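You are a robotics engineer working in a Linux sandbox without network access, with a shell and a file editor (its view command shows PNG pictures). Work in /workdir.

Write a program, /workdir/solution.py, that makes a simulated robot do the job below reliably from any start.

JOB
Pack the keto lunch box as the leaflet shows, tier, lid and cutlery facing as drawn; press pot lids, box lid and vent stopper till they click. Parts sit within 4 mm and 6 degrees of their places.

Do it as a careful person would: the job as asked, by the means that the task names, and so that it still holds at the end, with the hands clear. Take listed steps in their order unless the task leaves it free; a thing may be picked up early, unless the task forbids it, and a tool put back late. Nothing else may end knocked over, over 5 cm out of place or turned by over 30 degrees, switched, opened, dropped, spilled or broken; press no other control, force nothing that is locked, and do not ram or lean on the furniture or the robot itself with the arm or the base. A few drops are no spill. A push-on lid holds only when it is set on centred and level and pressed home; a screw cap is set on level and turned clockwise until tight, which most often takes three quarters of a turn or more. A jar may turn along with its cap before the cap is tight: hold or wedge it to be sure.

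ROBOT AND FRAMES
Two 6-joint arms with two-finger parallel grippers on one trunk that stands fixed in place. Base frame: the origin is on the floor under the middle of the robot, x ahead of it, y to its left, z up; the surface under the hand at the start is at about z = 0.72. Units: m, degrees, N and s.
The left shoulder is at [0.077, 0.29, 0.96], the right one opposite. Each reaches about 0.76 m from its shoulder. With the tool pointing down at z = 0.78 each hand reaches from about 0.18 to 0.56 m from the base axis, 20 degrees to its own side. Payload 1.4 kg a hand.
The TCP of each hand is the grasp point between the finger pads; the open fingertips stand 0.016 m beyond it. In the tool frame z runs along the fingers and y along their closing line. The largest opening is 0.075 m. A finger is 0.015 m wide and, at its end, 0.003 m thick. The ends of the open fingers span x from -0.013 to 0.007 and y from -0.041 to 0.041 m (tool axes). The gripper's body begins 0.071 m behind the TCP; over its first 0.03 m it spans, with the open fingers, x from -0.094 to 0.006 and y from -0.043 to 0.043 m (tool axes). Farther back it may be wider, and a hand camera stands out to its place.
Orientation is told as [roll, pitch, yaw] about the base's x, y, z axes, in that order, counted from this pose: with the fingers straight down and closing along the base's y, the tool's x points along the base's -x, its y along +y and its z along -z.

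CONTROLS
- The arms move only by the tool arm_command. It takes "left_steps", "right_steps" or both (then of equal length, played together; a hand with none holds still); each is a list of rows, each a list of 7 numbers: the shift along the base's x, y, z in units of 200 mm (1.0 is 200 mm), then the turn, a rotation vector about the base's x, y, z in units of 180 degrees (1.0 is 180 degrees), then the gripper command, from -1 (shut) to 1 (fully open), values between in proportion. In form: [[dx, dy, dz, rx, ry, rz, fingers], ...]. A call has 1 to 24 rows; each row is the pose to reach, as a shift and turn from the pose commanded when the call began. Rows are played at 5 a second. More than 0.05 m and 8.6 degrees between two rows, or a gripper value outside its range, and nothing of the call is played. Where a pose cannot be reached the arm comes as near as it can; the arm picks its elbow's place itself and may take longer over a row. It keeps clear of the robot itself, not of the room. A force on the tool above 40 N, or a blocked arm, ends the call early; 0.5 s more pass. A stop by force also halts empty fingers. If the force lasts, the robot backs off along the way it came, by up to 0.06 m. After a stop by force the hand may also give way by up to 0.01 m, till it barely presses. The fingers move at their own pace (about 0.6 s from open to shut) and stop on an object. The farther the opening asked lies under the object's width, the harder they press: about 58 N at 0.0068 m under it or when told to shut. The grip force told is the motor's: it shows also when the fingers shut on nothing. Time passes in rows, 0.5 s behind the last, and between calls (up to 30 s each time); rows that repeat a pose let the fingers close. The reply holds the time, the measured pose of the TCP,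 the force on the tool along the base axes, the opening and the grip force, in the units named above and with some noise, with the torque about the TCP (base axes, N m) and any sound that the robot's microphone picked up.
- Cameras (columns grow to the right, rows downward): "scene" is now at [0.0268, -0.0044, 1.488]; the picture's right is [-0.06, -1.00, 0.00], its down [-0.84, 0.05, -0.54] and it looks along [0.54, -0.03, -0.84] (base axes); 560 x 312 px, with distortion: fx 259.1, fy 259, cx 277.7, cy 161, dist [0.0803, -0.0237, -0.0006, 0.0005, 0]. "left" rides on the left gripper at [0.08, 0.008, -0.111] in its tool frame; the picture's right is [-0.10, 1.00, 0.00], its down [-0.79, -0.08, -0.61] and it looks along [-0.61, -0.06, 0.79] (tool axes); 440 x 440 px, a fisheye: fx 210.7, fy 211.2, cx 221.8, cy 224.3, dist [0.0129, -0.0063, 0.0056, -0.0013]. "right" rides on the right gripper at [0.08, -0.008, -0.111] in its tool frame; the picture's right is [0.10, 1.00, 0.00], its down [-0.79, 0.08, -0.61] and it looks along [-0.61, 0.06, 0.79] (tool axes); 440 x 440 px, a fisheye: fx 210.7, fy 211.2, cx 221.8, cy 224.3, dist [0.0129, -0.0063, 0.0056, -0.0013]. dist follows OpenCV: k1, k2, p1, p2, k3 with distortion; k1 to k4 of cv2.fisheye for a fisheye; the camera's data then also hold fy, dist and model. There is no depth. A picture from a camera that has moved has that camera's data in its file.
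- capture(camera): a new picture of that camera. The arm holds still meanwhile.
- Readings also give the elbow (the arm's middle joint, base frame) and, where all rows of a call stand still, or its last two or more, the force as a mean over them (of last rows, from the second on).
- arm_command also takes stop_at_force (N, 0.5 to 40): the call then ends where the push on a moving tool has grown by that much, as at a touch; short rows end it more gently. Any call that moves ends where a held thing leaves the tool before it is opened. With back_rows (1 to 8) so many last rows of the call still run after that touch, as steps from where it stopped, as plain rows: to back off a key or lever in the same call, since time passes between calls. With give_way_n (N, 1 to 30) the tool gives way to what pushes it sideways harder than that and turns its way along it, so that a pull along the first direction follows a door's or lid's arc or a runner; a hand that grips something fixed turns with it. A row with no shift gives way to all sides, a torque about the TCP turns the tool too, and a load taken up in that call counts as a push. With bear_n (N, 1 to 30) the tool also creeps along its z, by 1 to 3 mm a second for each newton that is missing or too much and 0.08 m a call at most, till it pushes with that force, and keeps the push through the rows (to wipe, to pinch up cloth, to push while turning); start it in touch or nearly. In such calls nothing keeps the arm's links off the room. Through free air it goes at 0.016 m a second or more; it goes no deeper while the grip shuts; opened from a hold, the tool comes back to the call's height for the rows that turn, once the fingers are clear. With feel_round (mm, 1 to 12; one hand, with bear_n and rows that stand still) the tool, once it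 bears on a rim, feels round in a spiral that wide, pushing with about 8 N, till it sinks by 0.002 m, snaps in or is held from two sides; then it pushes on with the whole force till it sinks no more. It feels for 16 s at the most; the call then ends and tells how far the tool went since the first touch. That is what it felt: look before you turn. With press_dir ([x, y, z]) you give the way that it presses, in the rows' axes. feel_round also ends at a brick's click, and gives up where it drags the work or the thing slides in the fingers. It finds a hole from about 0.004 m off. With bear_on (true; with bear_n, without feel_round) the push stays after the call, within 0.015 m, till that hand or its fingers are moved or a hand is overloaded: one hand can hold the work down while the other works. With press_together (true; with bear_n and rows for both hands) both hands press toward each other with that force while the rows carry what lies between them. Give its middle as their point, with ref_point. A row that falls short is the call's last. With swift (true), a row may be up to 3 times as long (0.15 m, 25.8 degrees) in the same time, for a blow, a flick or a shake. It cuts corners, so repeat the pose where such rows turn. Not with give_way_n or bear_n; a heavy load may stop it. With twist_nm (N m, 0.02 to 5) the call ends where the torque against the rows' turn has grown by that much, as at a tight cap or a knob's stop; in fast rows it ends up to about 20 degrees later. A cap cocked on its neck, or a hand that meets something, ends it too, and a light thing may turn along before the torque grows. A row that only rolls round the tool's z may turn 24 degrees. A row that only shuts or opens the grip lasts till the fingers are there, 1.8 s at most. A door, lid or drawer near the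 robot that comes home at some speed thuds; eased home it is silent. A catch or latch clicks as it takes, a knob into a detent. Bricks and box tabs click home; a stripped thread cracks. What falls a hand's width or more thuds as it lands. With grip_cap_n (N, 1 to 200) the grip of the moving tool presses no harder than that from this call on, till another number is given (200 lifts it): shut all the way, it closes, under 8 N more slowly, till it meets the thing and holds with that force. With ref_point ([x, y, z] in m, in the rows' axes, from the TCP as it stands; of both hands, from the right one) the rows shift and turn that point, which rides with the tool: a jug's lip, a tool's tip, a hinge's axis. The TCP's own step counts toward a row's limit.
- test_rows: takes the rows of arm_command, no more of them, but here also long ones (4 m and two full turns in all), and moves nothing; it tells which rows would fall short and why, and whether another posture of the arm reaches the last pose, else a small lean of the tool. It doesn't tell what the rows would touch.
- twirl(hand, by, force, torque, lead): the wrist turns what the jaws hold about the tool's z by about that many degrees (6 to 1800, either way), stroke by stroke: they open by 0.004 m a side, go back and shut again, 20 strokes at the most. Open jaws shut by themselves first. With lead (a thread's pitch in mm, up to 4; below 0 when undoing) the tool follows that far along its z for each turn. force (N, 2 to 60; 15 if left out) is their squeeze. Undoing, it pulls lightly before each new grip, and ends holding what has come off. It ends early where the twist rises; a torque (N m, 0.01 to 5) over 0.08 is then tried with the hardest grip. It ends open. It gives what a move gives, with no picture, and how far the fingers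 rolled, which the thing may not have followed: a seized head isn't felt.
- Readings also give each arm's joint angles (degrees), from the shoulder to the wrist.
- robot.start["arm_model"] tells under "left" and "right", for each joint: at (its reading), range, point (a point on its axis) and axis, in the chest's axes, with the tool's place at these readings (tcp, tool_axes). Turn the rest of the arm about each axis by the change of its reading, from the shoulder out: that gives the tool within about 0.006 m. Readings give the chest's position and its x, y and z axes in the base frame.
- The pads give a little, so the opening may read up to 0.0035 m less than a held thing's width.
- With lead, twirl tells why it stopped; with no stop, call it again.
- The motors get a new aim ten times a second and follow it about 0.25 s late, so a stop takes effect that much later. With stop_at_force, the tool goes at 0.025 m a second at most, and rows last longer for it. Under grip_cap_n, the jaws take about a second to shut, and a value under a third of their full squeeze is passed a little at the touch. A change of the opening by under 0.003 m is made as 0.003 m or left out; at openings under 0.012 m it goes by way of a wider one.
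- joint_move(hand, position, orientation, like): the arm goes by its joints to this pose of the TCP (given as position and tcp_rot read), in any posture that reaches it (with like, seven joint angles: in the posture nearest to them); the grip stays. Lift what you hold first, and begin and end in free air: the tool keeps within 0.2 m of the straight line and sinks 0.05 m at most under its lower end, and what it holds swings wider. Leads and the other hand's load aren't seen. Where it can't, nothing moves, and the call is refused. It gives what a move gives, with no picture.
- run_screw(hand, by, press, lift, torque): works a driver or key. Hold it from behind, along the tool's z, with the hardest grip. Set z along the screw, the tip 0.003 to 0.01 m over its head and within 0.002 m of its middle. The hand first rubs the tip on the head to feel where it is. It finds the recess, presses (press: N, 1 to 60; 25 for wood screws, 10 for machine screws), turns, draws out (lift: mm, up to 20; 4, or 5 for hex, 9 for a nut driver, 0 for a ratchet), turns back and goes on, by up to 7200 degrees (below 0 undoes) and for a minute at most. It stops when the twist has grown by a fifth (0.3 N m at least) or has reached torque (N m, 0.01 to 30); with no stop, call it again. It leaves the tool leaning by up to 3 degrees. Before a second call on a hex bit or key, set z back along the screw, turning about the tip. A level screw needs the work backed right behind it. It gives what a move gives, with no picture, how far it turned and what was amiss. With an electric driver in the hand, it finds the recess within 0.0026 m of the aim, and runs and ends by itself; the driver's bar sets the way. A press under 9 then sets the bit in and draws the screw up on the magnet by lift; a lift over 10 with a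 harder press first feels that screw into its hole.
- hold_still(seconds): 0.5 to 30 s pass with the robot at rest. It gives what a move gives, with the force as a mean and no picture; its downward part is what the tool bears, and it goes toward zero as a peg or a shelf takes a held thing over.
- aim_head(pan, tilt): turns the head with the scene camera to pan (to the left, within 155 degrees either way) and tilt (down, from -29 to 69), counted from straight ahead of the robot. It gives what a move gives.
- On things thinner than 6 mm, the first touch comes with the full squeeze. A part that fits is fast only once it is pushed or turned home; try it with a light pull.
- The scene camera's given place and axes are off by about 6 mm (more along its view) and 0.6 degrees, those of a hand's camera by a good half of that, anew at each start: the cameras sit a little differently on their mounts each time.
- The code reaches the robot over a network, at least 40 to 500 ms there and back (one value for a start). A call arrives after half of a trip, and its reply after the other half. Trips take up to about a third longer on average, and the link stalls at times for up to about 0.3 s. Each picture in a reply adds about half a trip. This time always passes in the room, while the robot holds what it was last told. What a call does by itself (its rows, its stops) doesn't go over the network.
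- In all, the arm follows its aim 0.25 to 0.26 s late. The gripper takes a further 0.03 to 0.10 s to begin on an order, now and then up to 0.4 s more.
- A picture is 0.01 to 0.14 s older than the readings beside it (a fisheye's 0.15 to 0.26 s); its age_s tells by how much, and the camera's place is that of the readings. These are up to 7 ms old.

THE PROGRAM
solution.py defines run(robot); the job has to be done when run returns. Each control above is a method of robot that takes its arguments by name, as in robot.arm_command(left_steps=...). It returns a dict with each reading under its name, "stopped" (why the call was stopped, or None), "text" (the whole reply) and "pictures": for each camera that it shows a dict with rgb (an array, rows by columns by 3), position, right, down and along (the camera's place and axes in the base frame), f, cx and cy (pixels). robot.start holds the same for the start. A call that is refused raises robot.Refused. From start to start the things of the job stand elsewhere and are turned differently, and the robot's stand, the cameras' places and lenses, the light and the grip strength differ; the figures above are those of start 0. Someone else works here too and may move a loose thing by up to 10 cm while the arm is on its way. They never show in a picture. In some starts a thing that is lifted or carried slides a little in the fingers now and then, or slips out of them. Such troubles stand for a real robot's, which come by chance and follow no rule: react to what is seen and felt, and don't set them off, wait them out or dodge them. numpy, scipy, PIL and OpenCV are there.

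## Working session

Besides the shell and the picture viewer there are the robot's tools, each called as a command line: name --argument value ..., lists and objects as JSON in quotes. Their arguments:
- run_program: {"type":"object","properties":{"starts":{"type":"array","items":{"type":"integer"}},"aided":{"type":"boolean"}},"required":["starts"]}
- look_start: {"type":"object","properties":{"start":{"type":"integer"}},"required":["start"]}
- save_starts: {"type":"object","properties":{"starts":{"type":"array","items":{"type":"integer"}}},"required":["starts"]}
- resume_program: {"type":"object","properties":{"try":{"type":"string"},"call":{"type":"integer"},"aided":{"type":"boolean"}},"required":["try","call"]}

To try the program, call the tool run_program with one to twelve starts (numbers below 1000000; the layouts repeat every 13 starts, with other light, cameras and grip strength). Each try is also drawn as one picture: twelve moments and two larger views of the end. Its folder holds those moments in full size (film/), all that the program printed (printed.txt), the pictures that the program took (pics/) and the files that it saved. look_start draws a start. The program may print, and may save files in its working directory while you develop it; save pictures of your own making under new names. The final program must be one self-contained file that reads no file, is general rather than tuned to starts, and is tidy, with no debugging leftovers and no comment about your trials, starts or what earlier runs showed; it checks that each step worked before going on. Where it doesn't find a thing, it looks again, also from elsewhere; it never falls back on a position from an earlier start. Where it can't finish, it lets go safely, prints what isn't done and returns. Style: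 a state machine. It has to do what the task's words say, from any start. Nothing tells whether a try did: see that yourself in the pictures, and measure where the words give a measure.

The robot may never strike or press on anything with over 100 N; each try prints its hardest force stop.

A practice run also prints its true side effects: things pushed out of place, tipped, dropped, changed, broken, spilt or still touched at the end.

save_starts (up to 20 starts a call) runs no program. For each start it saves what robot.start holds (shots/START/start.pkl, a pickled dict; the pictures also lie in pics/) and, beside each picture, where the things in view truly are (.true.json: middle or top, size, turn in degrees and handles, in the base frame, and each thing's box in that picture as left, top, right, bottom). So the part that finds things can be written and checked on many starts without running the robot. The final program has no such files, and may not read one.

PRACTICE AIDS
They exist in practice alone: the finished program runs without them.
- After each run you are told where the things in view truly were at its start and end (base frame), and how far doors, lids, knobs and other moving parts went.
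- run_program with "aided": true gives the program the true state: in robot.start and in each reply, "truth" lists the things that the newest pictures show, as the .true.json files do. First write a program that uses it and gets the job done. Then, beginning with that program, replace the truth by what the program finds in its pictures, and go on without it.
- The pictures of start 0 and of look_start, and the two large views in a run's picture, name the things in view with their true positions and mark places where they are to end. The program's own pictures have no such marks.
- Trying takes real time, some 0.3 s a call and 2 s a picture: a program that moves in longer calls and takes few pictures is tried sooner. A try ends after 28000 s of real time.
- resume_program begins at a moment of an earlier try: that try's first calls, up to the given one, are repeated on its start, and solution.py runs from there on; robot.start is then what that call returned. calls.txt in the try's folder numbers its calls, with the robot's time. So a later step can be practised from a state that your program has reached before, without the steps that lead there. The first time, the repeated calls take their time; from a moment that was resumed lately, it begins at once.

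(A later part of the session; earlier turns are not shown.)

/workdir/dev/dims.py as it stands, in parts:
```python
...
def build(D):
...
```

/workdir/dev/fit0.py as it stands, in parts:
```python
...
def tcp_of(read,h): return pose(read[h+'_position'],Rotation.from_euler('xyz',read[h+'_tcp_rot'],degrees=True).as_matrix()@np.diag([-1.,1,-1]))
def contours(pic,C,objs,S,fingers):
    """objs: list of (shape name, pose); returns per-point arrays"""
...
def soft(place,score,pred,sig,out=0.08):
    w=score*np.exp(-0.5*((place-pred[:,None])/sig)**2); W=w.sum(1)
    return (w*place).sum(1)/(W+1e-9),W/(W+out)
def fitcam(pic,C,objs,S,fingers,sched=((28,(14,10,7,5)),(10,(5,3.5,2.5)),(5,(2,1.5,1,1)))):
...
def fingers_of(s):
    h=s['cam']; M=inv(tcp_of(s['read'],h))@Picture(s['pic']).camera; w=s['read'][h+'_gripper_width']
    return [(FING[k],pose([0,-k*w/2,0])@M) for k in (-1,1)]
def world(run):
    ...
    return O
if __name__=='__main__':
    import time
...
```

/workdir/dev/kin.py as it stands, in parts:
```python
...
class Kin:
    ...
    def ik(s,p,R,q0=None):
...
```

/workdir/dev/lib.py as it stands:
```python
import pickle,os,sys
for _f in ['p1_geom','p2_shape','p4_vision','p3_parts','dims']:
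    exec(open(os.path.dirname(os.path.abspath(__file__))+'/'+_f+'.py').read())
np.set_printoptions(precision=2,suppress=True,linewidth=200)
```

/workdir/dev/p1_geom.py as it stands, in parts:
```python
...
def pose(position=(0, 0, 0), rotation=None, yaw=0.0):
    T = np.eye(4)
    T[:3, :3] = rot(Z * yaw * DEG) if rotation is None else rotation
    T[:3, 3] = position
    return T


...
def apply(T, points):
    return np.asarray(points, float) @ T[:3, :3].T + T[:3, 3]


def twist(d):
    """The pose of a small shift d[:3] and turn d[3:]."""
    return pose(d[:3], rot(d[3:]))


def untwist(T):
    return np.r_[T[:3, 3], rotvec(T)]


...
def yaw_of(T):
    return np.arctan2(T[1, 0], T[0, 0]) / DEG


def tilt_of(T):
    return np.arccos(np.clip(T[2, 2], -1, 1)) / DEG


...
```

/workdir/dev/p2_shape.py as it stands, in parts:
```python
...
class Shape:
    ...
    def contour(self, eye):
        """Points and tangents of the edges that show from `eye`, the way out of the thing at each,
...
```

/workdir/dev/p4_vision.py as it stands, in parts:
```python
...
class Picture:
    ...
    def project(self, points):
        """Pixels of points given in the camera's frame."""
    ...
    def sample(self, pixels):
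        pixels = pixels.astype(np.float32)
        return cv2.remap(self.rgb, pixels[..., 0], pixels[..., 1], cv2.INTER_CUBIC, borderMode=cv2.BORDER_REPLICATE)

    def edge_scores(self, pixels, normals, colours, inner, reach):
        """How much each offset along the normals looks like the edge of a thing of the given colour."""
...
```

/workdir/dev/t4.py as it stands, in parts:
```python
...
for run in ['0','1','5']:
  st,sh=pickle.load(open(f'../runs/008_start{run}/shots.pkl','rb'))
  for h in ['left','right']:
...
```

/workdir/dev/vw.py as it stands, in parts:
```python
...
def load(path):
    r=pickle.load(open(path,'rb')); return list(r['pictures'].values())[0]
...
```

View /workdir/v/a.png

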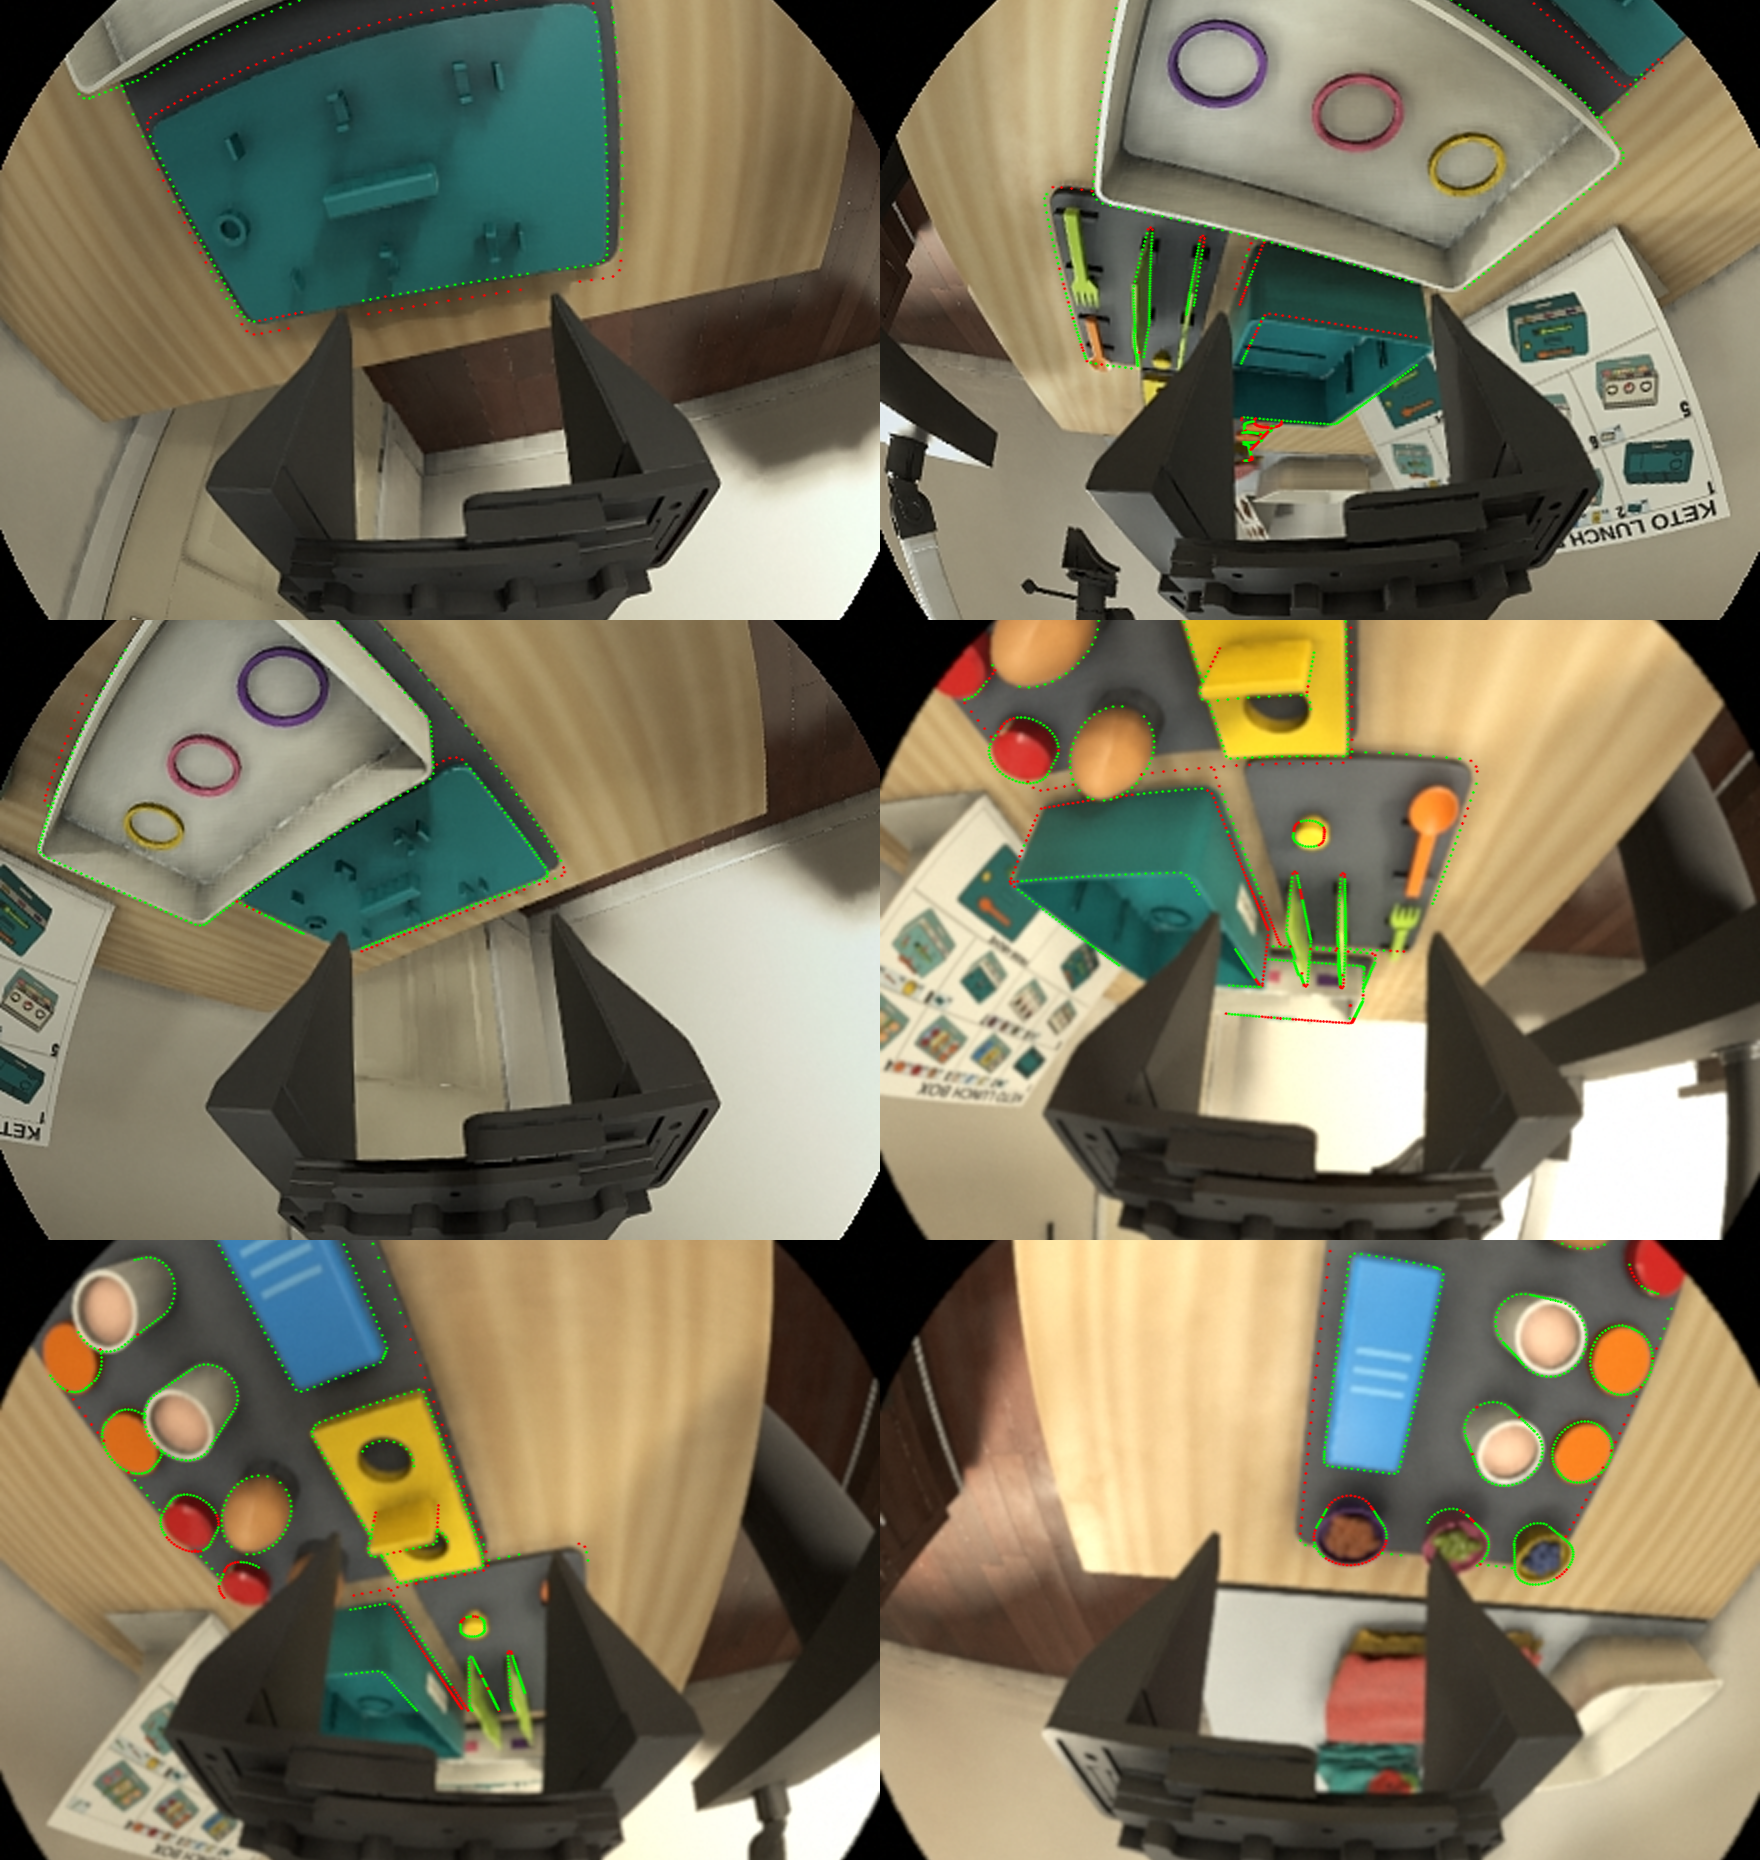

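```bash
cd /workdir/dev; cat > ba.py <<'EOF'
from fit0 import *
import time
def lens(pic,k):
    d=pic.data; pic.focal=np.array([d['f'],d['fy']])*(1+k[0]); pic.centre=np.array([d['cx'],d['cy']])+k[1:3]; pic.dist=np.array(d['dist'],float); pic.dist[0]+=k[3]
def ba(views,worlds,D,build,fixed,sched,objsig,LENS=None,dsig=0.003):
    """views: dict(pic,C,run,cam,fingers); worlds: run->list (name,T)"""
    keys=[k for k in D if k not in fixed]; ix={}; n=0
    def alloc(k,m):
        nonlocal n; ix[k]=np.arange(n,n+m); n+=m
    alloc('D',len(keys))
    for r,O in worlds.items():
        for i in range(len(O)): alloc((r,i),6)
    LENS={} if LENS is None else LENS
    for v in views:
        if (v['run'],v['cam']) not in ix: alloc((v['run'],v['cam']),5); LENS.setdefault((v['run'],v['cam']),np.zeros(5))
    for i in range(len(views)): alloc(i,6)
    O0={r:[T.copy() for _,T in O] for r,O in worlds.items()}
    for reach,sigs in sched:
        S=build(D); dS={}
        for j,k in enumerate(keys):
            S2=build(dict(D,**{k:D[k]+1e-6}))
            for nm in S:
                a,b=S[nm],S2[nm]
                if a.edges.shape==b.edges.shape and a.rounds.shape==b.rounds.shape and not(np.array_equal(a.edges,b.edges) and np.array_equal(a.rounds,b.rounds)): dS.setdefault(nm,[]).append((j,b))
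        data=[]
        for vi,v in enumerate(views):
            pic,C,O=v['pic'],v['C'],worlds[v['run']]; k=LENS[v['run'],v['cam']]; lens(pic,k)
            c=contours(pic,C,O,S,v['fingers']); N=len(c['who'])
            place,score=pic.edge_scores(c['uv'],c['n'],c['col'],c['inner'],reach)
            br=pic.sample(np.stack([c['uv']-2*c['n'],c['uv']+2*c['n']],1)).clip(1).sum(-1); con=(br[:,0]-br[:,1])/br.sum(1)
            place=place-(k[4]*con)[:,None]
            AD=np.zeros((N,len(keys))); AO=np.zeros((N,6*len(O)))
            for i,(nm,T) in enumerate(O):
                m=c['who']==i
                if not m.any(): continue
                M=inv(C)@T; g=c['g'][m]@M[:3,:3]; AO[m,6*i:6*i+6]=np.c_[g,np.cross(c['P'][m],g)]
                eye=apply(inv(T),C[:3,3])
                for j,b in dS.get(nm,[]): AD[m,j]+=np.clip(dot(b.contour(eye)[0][c['idx'][m]]-c['P'][m],g)*1e6,-5e3,5e3)
            AL=[]
            for j in range(4):
                lens(pic,k+np.eye(5)[j]*1e-4); AL.append(dot(pic.project(c['Pc'])-c['uv'],c['n'])*1e4)
            lens(pic,k)
            A=np.c_[AD,AO,np.array(AL).T,con,-c['g'],-np.cross(c['Pc'],c['g'])]
            cols=np.r_[ix['D'],np.concatenate([ix[v['run'],i] for i in range(len(O))]),ix[v['run'],v['cam']],ix[vi]]
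            near=np.clip(0.25/np.linalg.norm(c['Pc'],axis=1),0,1)**2
            data.append((A.astype(np.float32),cols,place,score,near)); v['c']=c
        P=np.zeros(n); x0=np.zeros(n); P[ix['D']]=1/dsig**2
        for r,O in worlds.items():
            for i,(nm,T) in enumerate(O): P[ix[r,i]]=1/np.array(objsig(nm))**2; x0[ix[r,i]]=untwist(inv(T)@O0[r][i])
        for k in LENS:
            if k in ix: P[ix[k]]=1/np.array([.01,2,2,.01,1])**2; x0[ix[k]]=-LENS[k]
        for i in range(len(views)): P[ix[i]]=[1/.005**2]*3+[1/.03**2]*3
        x=np.zeros(n)
        for sig in sigs:
            H=np.diag(P); b=P*x0; tot=[0,0,0]
            for v,(A,cols,place,score,near) in zip(views,data):
                pr=A@x[cols]; m,w=soft(place,score,pr,sig); v['c']['w']=w; v['c']['res']=m-pr
                tot=np.add(tot,[w.sum(),(w*(m-pr)**2).sum(),len(w)])
                Aw=A*(0.3*w*near/sig**2)[:,None]; H[np.ix_(cols,cols)]+=A.T@Aw; b[cols]+=Aw.T@m
            x=np.linalg.solve(H,b)
        print('reach',reach,'inl %.2f rms %.2f'%(tot[0]/tot[2],(tot[1]/tot[0])**.5),flush=True)
        for j,k in enumerate(keys): D[k]+=x[j]
        for r,O in worlds.items():
            for i,(nm,T) in enumerate(O): O[i]=(nm,T@twist(x[ix[r,i]]))
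        for k in LENS:
            if k in ix: LENS[k]=LENS[k]+x[ix[k]]
        for i,v in enumerate(views): v['C']=v['C']@twist(x[ix[i]])
    sd=np.sqrt(np.diag(np.linalg.inv(H)))
    print(' '.join(f'{k}={D[k]*1e3:.1f}({sd[j]*1e3:.1f})' for j,k in enumerate(keys) if sd[j]<0.8*dsig))
    return LENS
def objsig(nm):
    if nm in('box','lid','cap','stopper','rtray','mtray','ltray'): return [.02,.02,1e-5,1e-4,1e-4,.03]
    if nm=='divider': return [.002,.002,2e-4,.1,1e-3,.01]
    if nm=='tier': return [3e-4,3e-4,1e-5,1e-4,1e-4,.005]
    return [3e-4,3e-4,1e-5 if nm!='egg' else 3e-4,1e-4,1e-4,.002]
if __name__=='__main__':
    D.update(mx=.15,rx=.225,qx=.26,qy=.36)
    S=build(D); views=[]; worlds={}
    for run in [0,1,5]:
        st,sh=pickle.load(open(f'../runs/008_start{run}/shots.pkl','rb')); worlds[run]=world(run)
        worlds[run][2]=('lid',worlds[run][2][1]@pose([0,.004,0]))
        for s in sh:
            if s['tag']!='tour': continue
            pic=Picture(s['pic']); f=fingers_of(s); C,c=fitcam(pic,pic.camera,worlds[run],S,f)
            views.append(dict(pic=pic,C=C,run=run,cam=s['cam'],fingers=f,read=s['read'],qc=s['qc']))
    L=ba(views,worlds,D,build,['tx','ty','trz'],[(12,(6,5,4,3,3)),(8,(4,3,2.5,2,2)),(6,(2.5,2,1.5,1.5)),(4,(1.5,1,1,.8)),(3,(1,.8,.7,.7))],objsig)
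    for k,v in L.items(): print(k,v*[100,1,1,100,1])
    for r,O in worlds.items(): print(r,'; '.join(f'{n} {T[0,3]*1e3:.1f} {T[1,3]*1e3:.1f} {T[2,3]*1e3:.1f} y{yaw_of(T):.1f} t{tilt_of(T):.1f}' for n,T in O))
    print('lid in tier',[untwist(inv(O[1][1])@O[2][1])*1e3 for O in worlds.values()],[untwist(inv(O[1][1])@O[-1][1])*1e3 for O in worlds.values()])
    for v in views: v['pic']=v['pic'].data
    pickle.dump((views,worlds,D,L),open('ba1.pkl','wb'))
EOF
time python3 ba.py
```

```text
reach 12 inl 0.83 rms 1.11
reach 8 inl 0.81 rms 0.75
reach 6 inl 0.79 rms 0.58
reach 4 inl 0.74 rms 0.40
reach 3 inl 0.74 rms 0.36
bx=244.1(0.2) by=154.5(0.2) bz=70.7(0.1) bc=9.9(0.3) bw=2.5(0.1) tz=47.1(0.1) tz0=4.3(0.2) tc=11.0(0.3) lx=245.6(0.4) ly=155.1(0.3) lz=8.8(0.3) lz0=7.6(0.3) lc=11.0(0.4) cy=135.1(0.1) cz=11.4(0.1) chy=36.0(0.1) chr=16.4(0.1) cfx=40.0(0.2) cfy=2.4(0.3) cfz=42.2(0.2) ix=49.3(0.1) iy=134.5(0.2) iz=17.5(0.3) ic=5.9(0.3) ib=4.6(0.3) pr0=19.5(0.1) pr1=22.0(0.1) pz=40.0(0.1) kr=24.2(0.1) kz=10.3(0.2) chr0=21.3(0.1) chz=17.8(0.3) chb=2.8(0.3) er=21.1(0.0) ez=53.9(0.2) ee=25.6(0.3) ur0=17.6(0.1) ur1=24.9(0.0) uz=26.7(0.2) sr=10.3(0.1) sz=16.6(0.2) sz0=6.3(0.2) dx=147.3(0.1) dy=2.8(0.1) dz=51.9(0.2) dtx=36.3(0.3) dtz=57.4(0.2) rx=238.3(0.2) ry=384.5(0.2) rc=14.7(0.2) mx=139.3(0.1) my=293.8(0.2) qx=268.1(0.4) qy=360.6(0.3)
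(0, 'left') [-0.05 -0.43 -0.63 -0.26  0.21]
(0, 'right') [ 0.07  0.86  0.14 -0.09  0.69]
(1, 'left') [-0.03 -0.2  -1.19 -0.31  0.63]
(1, 'right') [ 0.16  0.9   0.3  -0.11  0.55]
(5, 'left') [-0.09  0.4  -0.83 -0.18  0.49]
(5, 'right') [ 0.08  0.68  0.7  -0.01  0.5 ]
0 box 605.5 -49.8 720.0 y90.0 t0.0; tier 548.9 212.8 728.0 y-4.7 t0.0; lid 564.0 400.8 728.0 y-4.7 t0.0; cradle 474.1 -279.9 728.0 y-0.0 t0.0; ice 475.0 -441.9 728.0 y0.0 t0.0; pot 560.2 -394.0 728.0 y0.0 t0.0; pot 560.3 -470.0 728.0 y0.0 t0.0; egg 560.1 -241.9 730.1 y0.0 t0.0; egg 560.0 -317.9 730.3 y0.0 t0.0; cheese 637.0 -242.1 728.0 y0.0 t0.0; cheese 636.9 -318.1 728.0 y-0.0 t0.0; cap 636.5 -394.1 728.0 y-0.0 t0.0; cap 636.5 -470.1 728.0 y-0.0 t0.0; purple 474.8 -560.1 728.0 y0.0 t0.0; pink 554.8 -559.9 728.0 y0.0 t0.0; ochre 634.9 -560.0 728.0 y0.0 t0.0; divider 447.0 2.4 728.3 y90.0 t2.3; divider 486.8 2.3 728.5 y90.0 t2.0; stopper 464.7 -140.2 728.0 y-0.0 t0.0; rtray 554.2 -399.9 720.0 y-0.0 t0.0; mtray 435.1 -50.6 720.0 y-0.0 t0.0; ltray 555.6 306.6 720.0 y-4.7 t0.0
1 box 605.4 -49.8 720.0 y90.0 t0.0; tier 565.9 215.7 728.0 y-8.9 t0.0; lid 594.6 402.0 728.0 y-8.9 t0.0; cradle 474.0 -280.1 728.0 y0.0 t0.0; ice 474.9 -442.0 728.0 y-0.0 t0.0; pot 560.1 -394.1 728.0 y0.0 t0.0; pot 560.1 -470.1 728.0 y0.0 t0.0; egg 560.2 -242.0 730.0 y0.0 t0.0; egg 560.1 -318.0 730.2 y0.0 t0.0; cheese 636.9 -242.3 728.0 y0.0 t0.0; cheese 636.9 -318.3 728.0 y-0.0 t0.0; cap 636.4 -394.4 728.0 y-0.0 t0.0; cap 636.2 -470.4 728.0 y-0.0 t0.0; purple 474.9 -559.8 728.0 y0.0 t0.0; pink 555.1 -559.8 728.0 y0.0 t0.0; ochre 634.8 -560.2 728.0 y0.0 t0.0; divider 447.0 2.3 728.3 y89.9 t2.1; divider 487.0 2.2 728.6 y90.0 t2.1; stopper 464.5 -140.5 728.0 y-0.0 t0.0; rtray 554.4 -400.0 720.0 y0.0 t0.0; mtray 435.1 -50.7 720.0 y-0.0 t0.0;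 ltray 579.4 308.7 720.0 y-9.0 t0.0
5 box 605.1 -49.7 720.0 y90.1 t0.0; tier 579.1 209.0 728.0 y4.7 t0.0; lid 563.2 397.2 728.0 y4.8 t0.0; cradle 474.1 -280.1 728.0 y0.0 t0.0; ice 475.0 -441.9 728.0 y0.0 t0.0; pot 560.1 -394.0 728.0 y0.0 t0.0; pot 560.2 -470.0 728.0 y0.0 t0.0; egg 559.9 -241.9 730.2 y-0.0 t0.0; egg 560.0 -317.9 730.3 y0.0 t0.0; cheese 636.8 -242.1 728.0 y0.0 t0.0; cheese 636.8 -318.0 728.0 y-0.0 t0.0; cap 636.5 -394.1 728.0 y0.0 t0.0; cap 636.6 -470.0 728.0 y-0.0 t0.0; purple 474.9 -560.1 728.0 y0.0 t0.0; pink 555.0 -560.0 728.0 y0.0 t0.0; ochre 635.0 -560.0 728.0 y0.0 t0.0; divider 446.7 2.0 727.9 y90.0 t1.8; divider 486.9 2.1 727.1 y90.1 t4.1; stopper 464.5 -140.3 728.0 y-0.0 t0.0; rtray 554.3 -399.9 720.0 y0.0 t0.0; mtray 434.7 -50.5 720.0 y0.1 t0.0; ltray 570.1 302.7 720.0 y4.7 t0.0
lid in tier [array([ -0.28, 188.64,  -0.  ,  -0.01,  -0.  ,  -0.35]), array([ -0.55, 188.51,   0.  ,  -0.  ,  -0.  ,   0.86]), array([ -0.42, 188.85,  -0.  ,   0.01,  -0.01,   1.35])] [array([-1.  , 94.01, -8.  ,  0.  , -0.  , -0.58]), array([-1.1 , 94.03, -8.  ,  0.  , -0.01, -0.37]), array([-1.32, 94.1 , -8.  ,  0.01, -0.01, -0.15])]
real	1m19.730s
user	1m29.154s
sys	0m2.042s
```

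```bash
cd /workdir/dev; cat > t5.py <<'EOF'
from fit0 import *
from kin import Kin
from scipy.optimize import least_squares
views,worlds,D,L=pickle.load(open('ba1.pkl','rb'))
st,_=pickle.load(open('../runs/008_start0/shots.pkl','rb'))
for run in [0,1,5]:
  st,_=pickle.load(open(f'../runs/008_start{run}/shots.pkl','rb'))
  for h in ['right','left']:
    K=Kin(st['arm_model'][h]); V=[v for v in views if v['run']==run and v['cam']==h and v['c']['w'].sum()>150]
    rows=[];A=[];Q=[]
    for v in V:
        Tr=tcp_of(v['read'],h); M=inv(Tr)@Picture(v['pic']).camera; Tt=v['C']@inv(M)
        q,_=K.ik(Tr[:3,3],Tr[:3,:3],np.radians(v['read'][h+'_joint angles']))
        qt,_=K.ik(Tt[:3,3],Tt[:3,:3],q)
        rows.append(np.r_[np.degrees(qt-q)[K.J],(Tt[:3,3]-Tr[:3,3])*1e3]); Q.append(np.r_[np.degrees(q)[K.J],np.degrees(q-v['qc'])[K.J]])
    rows=np.array(rows);Q=np.array(Q)
    print(run,h,len(V),'mean',rows.mean(0),'sd',rows.std(0))
    if run==0 and h=='right':
        for a,b in zip(rows,Q): print('  ',' '.join(f'{x:5.1f}' for x in a),'|',' '.join(f'{x:4.0f}' for x in b[:6]),'|',' '.join(f'{x:4.1f}' for x in b[6:]))
EOF
python3 t5.py
```

```text
0 right 30 mean [-0.59 -1.25  2.77 -2.71 -1.58 -0.64  0.23 -0.46 -1.98] sd [0.28 0.7  1.56 0.82 0.37 0.23 0.85 1.63 1.36]
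    -0.7  -0.8   1.4  -1.7  -1.5  -0.7   0.3  -1.8   1.1 |   -6   28   92   34   79  -21 | -0.0 -1.1  0.7  0.8  0.6  0.5
     0.1  -0.9   2.7  -2.9  -0.8  -0.3  -1.7   2.0  -4.3 |   40   40   74   49   87   -9 |  0.2 -0.3  0.8 -1.3 -0.4 -0.0
    -0.7  -1.9   4.3  -3.4  -1.6  -0.7   0.9  -2.8  -1.9 |  -27   65   32   72   75  -56 |  0.1 -0.4 -0.7  0.3  0.2  0.4
    -0.2  -2.7   6.3  -4.9  -1.1  -0.3  -1.1   0.6  -5.5 |   35   63   38   78   90   33 | -0.0 -1.0  1.4 -1.2 -0.4 -0.4
    -0.4  -1.0   1.7  -2.1  -1.3  -0.6   1.0   1.2   1.0 |    1   26  100   49   58  -80 |  0.4  0.5 -0.1  0.1  0.7  0.6
    -0.4  -0.9   1.8  -2.3  -1.6  -0.6   1.0   1.5  -2.2 |   -5   30   97   48   87  -23 |  0.3 -1.0  1.0 -0.1 -0.5 -0.3
    -0.5  -0.8   1.6  -2.1  -1.5  -0.7   1.7   0.1  -0.2 |  -14   30   97   42   73  -56 |  0.2  0.0 -0.6  0.5  0.7  0.4
    -0.9  -0.7   1.9  -2.3  -2.4  -1.0   0.7  -2.2  -2.1 |  -30   52   58   58   94   20 |  0.1 -1.1  1.3 -0.8 -0.5 -0.6
    -1.1  -0.8   1.7  -2.2  -1.8  -1.1   0.6  -3.8  -2.5 |  -27   32   82   63   82  -72 | -0.2  0.5  0.1 -0.5  0.2  0.4
    -0.8  -1.0   1.5  -1.9  -1.4  -0.7   1.0  -1.0  -0.5 |   -4   26  100   51   79  -71 | -0.7  0.5  0.3 -0.0  0.1 -0.8
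    -0.6  -1.2   3.1  -3.3  -1.6  -0.6  -0.1  -0.3  -3.0 |   32   40   73   66   89  100 | -0.4 -1.2  1.0 -0.6 -0.4 -0.7
    -0.0  -3.9   8.3  -5.2  -0.9  -0.3  -1.8   1.7  -2.2 |   21   63   26   68   86   -9 |  0.0 -0.9  0.1  1.0  0.4  0.2
    -0.2  -0.9   2.1  -2.4  -1.5  -0.5  -0.2   2.1  -2.5 |    9   32   89   49   92    9 |  0.4  0.8  0.2  0.1 -0.2 -0.1
    -0.4  -1.1   2.3  -2.4  -1.8  -0.6  -0.6   1.8  -1.4 |    8   37   78   59   98   52 |  0.2 -0.9  0.8 -0.3 -0.3 -0.3
    -1.1  -0.6   1.5  -2.1  -2.3  -1.2   0.7  -2.3  -1.8 |  -25   36   76   64   99   64 |  0.5  0.3  1.1 -0.7  0.2  0.1
    -0.9  -0.9   2.1  -2.7  -1.7  -0.8   0.5  -0.7  -1.3 |   11   29  102   50   89   88 |  0.1  0.7 -0.2  0.2  0.4 -0.0
    -0.4  -1.3   2.6  -2.7  -1.7  -0.5  -0.6   1.8  -1.8 |    9   34   80   62   95   50 |  0.2 -0.6  0.5 -0.3 -0.2  0.3
    -0.5  -1.1   2.5  -2.4  -1.1  -0.5   0.8  -1.6  -1.0 |   16   55   55   48   73  -35 | -0.3 -1.4  1.5  0.0  0.5  0.5
    -0.7  -0.8   2.0  -2.5  -1.8  -0.7  -0.1   0.2  -2.5 |   16   30   95   48  102   61 | -0.1  0.9 -0.4 -0.2 -0.7 -0.4
    -0.8  -1.3   2.3  -2.5  -2.3  -0.9  -0.8   0.2  -1.2 |    7   35   83   47  111   55 |  0.1 -0.7  1.1 -0.4 -0.6  0.1
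    -0.4  -2.4   5.6  -4.3  -1.3  -0.4  -0.5  -0.4  -3.6 |   30   59   41   79   92   65 | -0.1  0.0 -0.7  0.2  0.3 -0.1
    -0.8  -0.8   1.9  -2.2  -1.8  -0.7   0.5  -2.2  -1.6 |  -18   49   62   50   88   -6 |  0.5  0.2  1.3 -0.4  0.3  0.8
    -0.6  -0.7   1.9  -2.3  -1.7  -0.7  -0.0  -0.0  -2.6 |   18   39   81   48  101   43 | -0.1  1.2 -1.1  0.6 -0.4 -0.6
    -0.8  -0.7   1.5  -1.8  -1.7  -0.9   1.1  -2.4  -0.0 |  -26   38   75   54   66  -57 |  0.4  0.4  0.9 -0.7  0.9  0.6
    -1.0  -1.4   3.1  -2.9  -1.9  -0.9   0.6  -2.8  -2.0 |   -8   52   53   76   89   37 | -0.2 -1.4  1.4 -0.6 -0.2 -0.3
    -0.6  -1.1   2.5  -2.6  -1.3  -0.4   0.8  -0.8  -2.6 |   15   47   66   65   80  -71 | -0.3  1.4 -0.9  0.7  0.3  0.2
    -0.5  -1.3   3.0  -2.9  -1.5  -0.3  -0.5   0.3  -2.5 |   25   47   63   67   95   65 | -0.3 -0.5  0.3 -0.4 -0.6 -0.7
    -0.6  -0.9   2.0  -2.4  -1.6  -0.5   0.8   0.3  -2.5 |  -10   32   88   52   91    8 |  0.1  0.9 -0.7  0.6  0.3  0.4
    -0.6  -1.6   3.6  -2.9  -1.3  -0.5   0.8  -2.1  -2.7 |    1   60   39   75   86  -35 | -0.2 -0.1 -0.9  0.5  0.4  0.4
    -0.6  -1.9   4.2  -3.4  -1.7  -0.7   0.7  -0.6  -3.2 |  -11   60   40   78   89  -18 | -0.1 -0.2 -0.6 -0.3 -0.3 -0.5
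0 left 22 mean [ 0.62  0.3  -0.32  0.93  1.13 -0.35 -2.1  -1.01 -1.27] sd [0.42 0.88 1.57 1.02 0.43 0.42 1.77 4.49 1.53]
1 right 30 mean [-0.53 -0.22  1.44 -2.2  -2.37 -0.75  2.82  2.63 -3.88] sd [0.41 0.45 0.95 0.8  0.39 0.36 2.91 3.11 1.82]
1 left 22 mean [-0.16  0.66  0.01 -0.12  0.22  2.45  0.01  0.95 -5.31] sd [0.21 0.51 1.02 0.77 0.26 0.17 1.18 1.9  0.96]
5 right 30 mean [ 0.84 -0.44  0.59 -0.6   1.94  2.53  0.75  2.53  0.44] sd [0.27 0.65 1.18 0.56 0.32 0.23 3.17 2.38 1.41]
5 left 22 mean [ 0.63 -0.76  0.98  0.1   1.01 -1.56 -3.23 -0.81  1.27] sd [0.57 0.98 1.77 1.12 0.32 0.51 1.72 5.01 1.29]
```

```bash
cd /workdir; ls dev runs; wc -l dev/*.py
```

```text
dev:
ba.py
ba1.pkl
dims.py
ex1.py
ex2.py
ex3.py
ex4.py
ex5.py
ex_base.py
fit0.py
kin.py
lib.py
p1_geom.py
p2_shape.py
p3_parts.py
p4_vision.py
t1.py
t2.py
t3.py
t4.py
t5.py
vw.py

runs:
002_start0
003_start0
004_start0
005_start0
006_start0
007_start0
008_start0
008_start1
008_start5
   91 dev/ba.py
   34 dev/dims.py
   14 dev/ex1.py
   19 dev/ex2.py
   20 dev/ex3.py
   24 dev/ex4.py
   18 dev/ex5.py
   52 dev/ex_base.py
   58 dev/fit0.py
   35 dev/kin.py
    4 dev/lib.py
   74 dev/p1_geom.py
  136 dev/p2_shape.py
    6 dev/p3_parts.py
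   70 dev/p4_vision.py
   20 dev/t1.py
   10 dev/t2.py
   10 dev/t3.py
   21 dev/t4.py
   19 dev/t5.py
   17 dev/vw.py
  752 total
```

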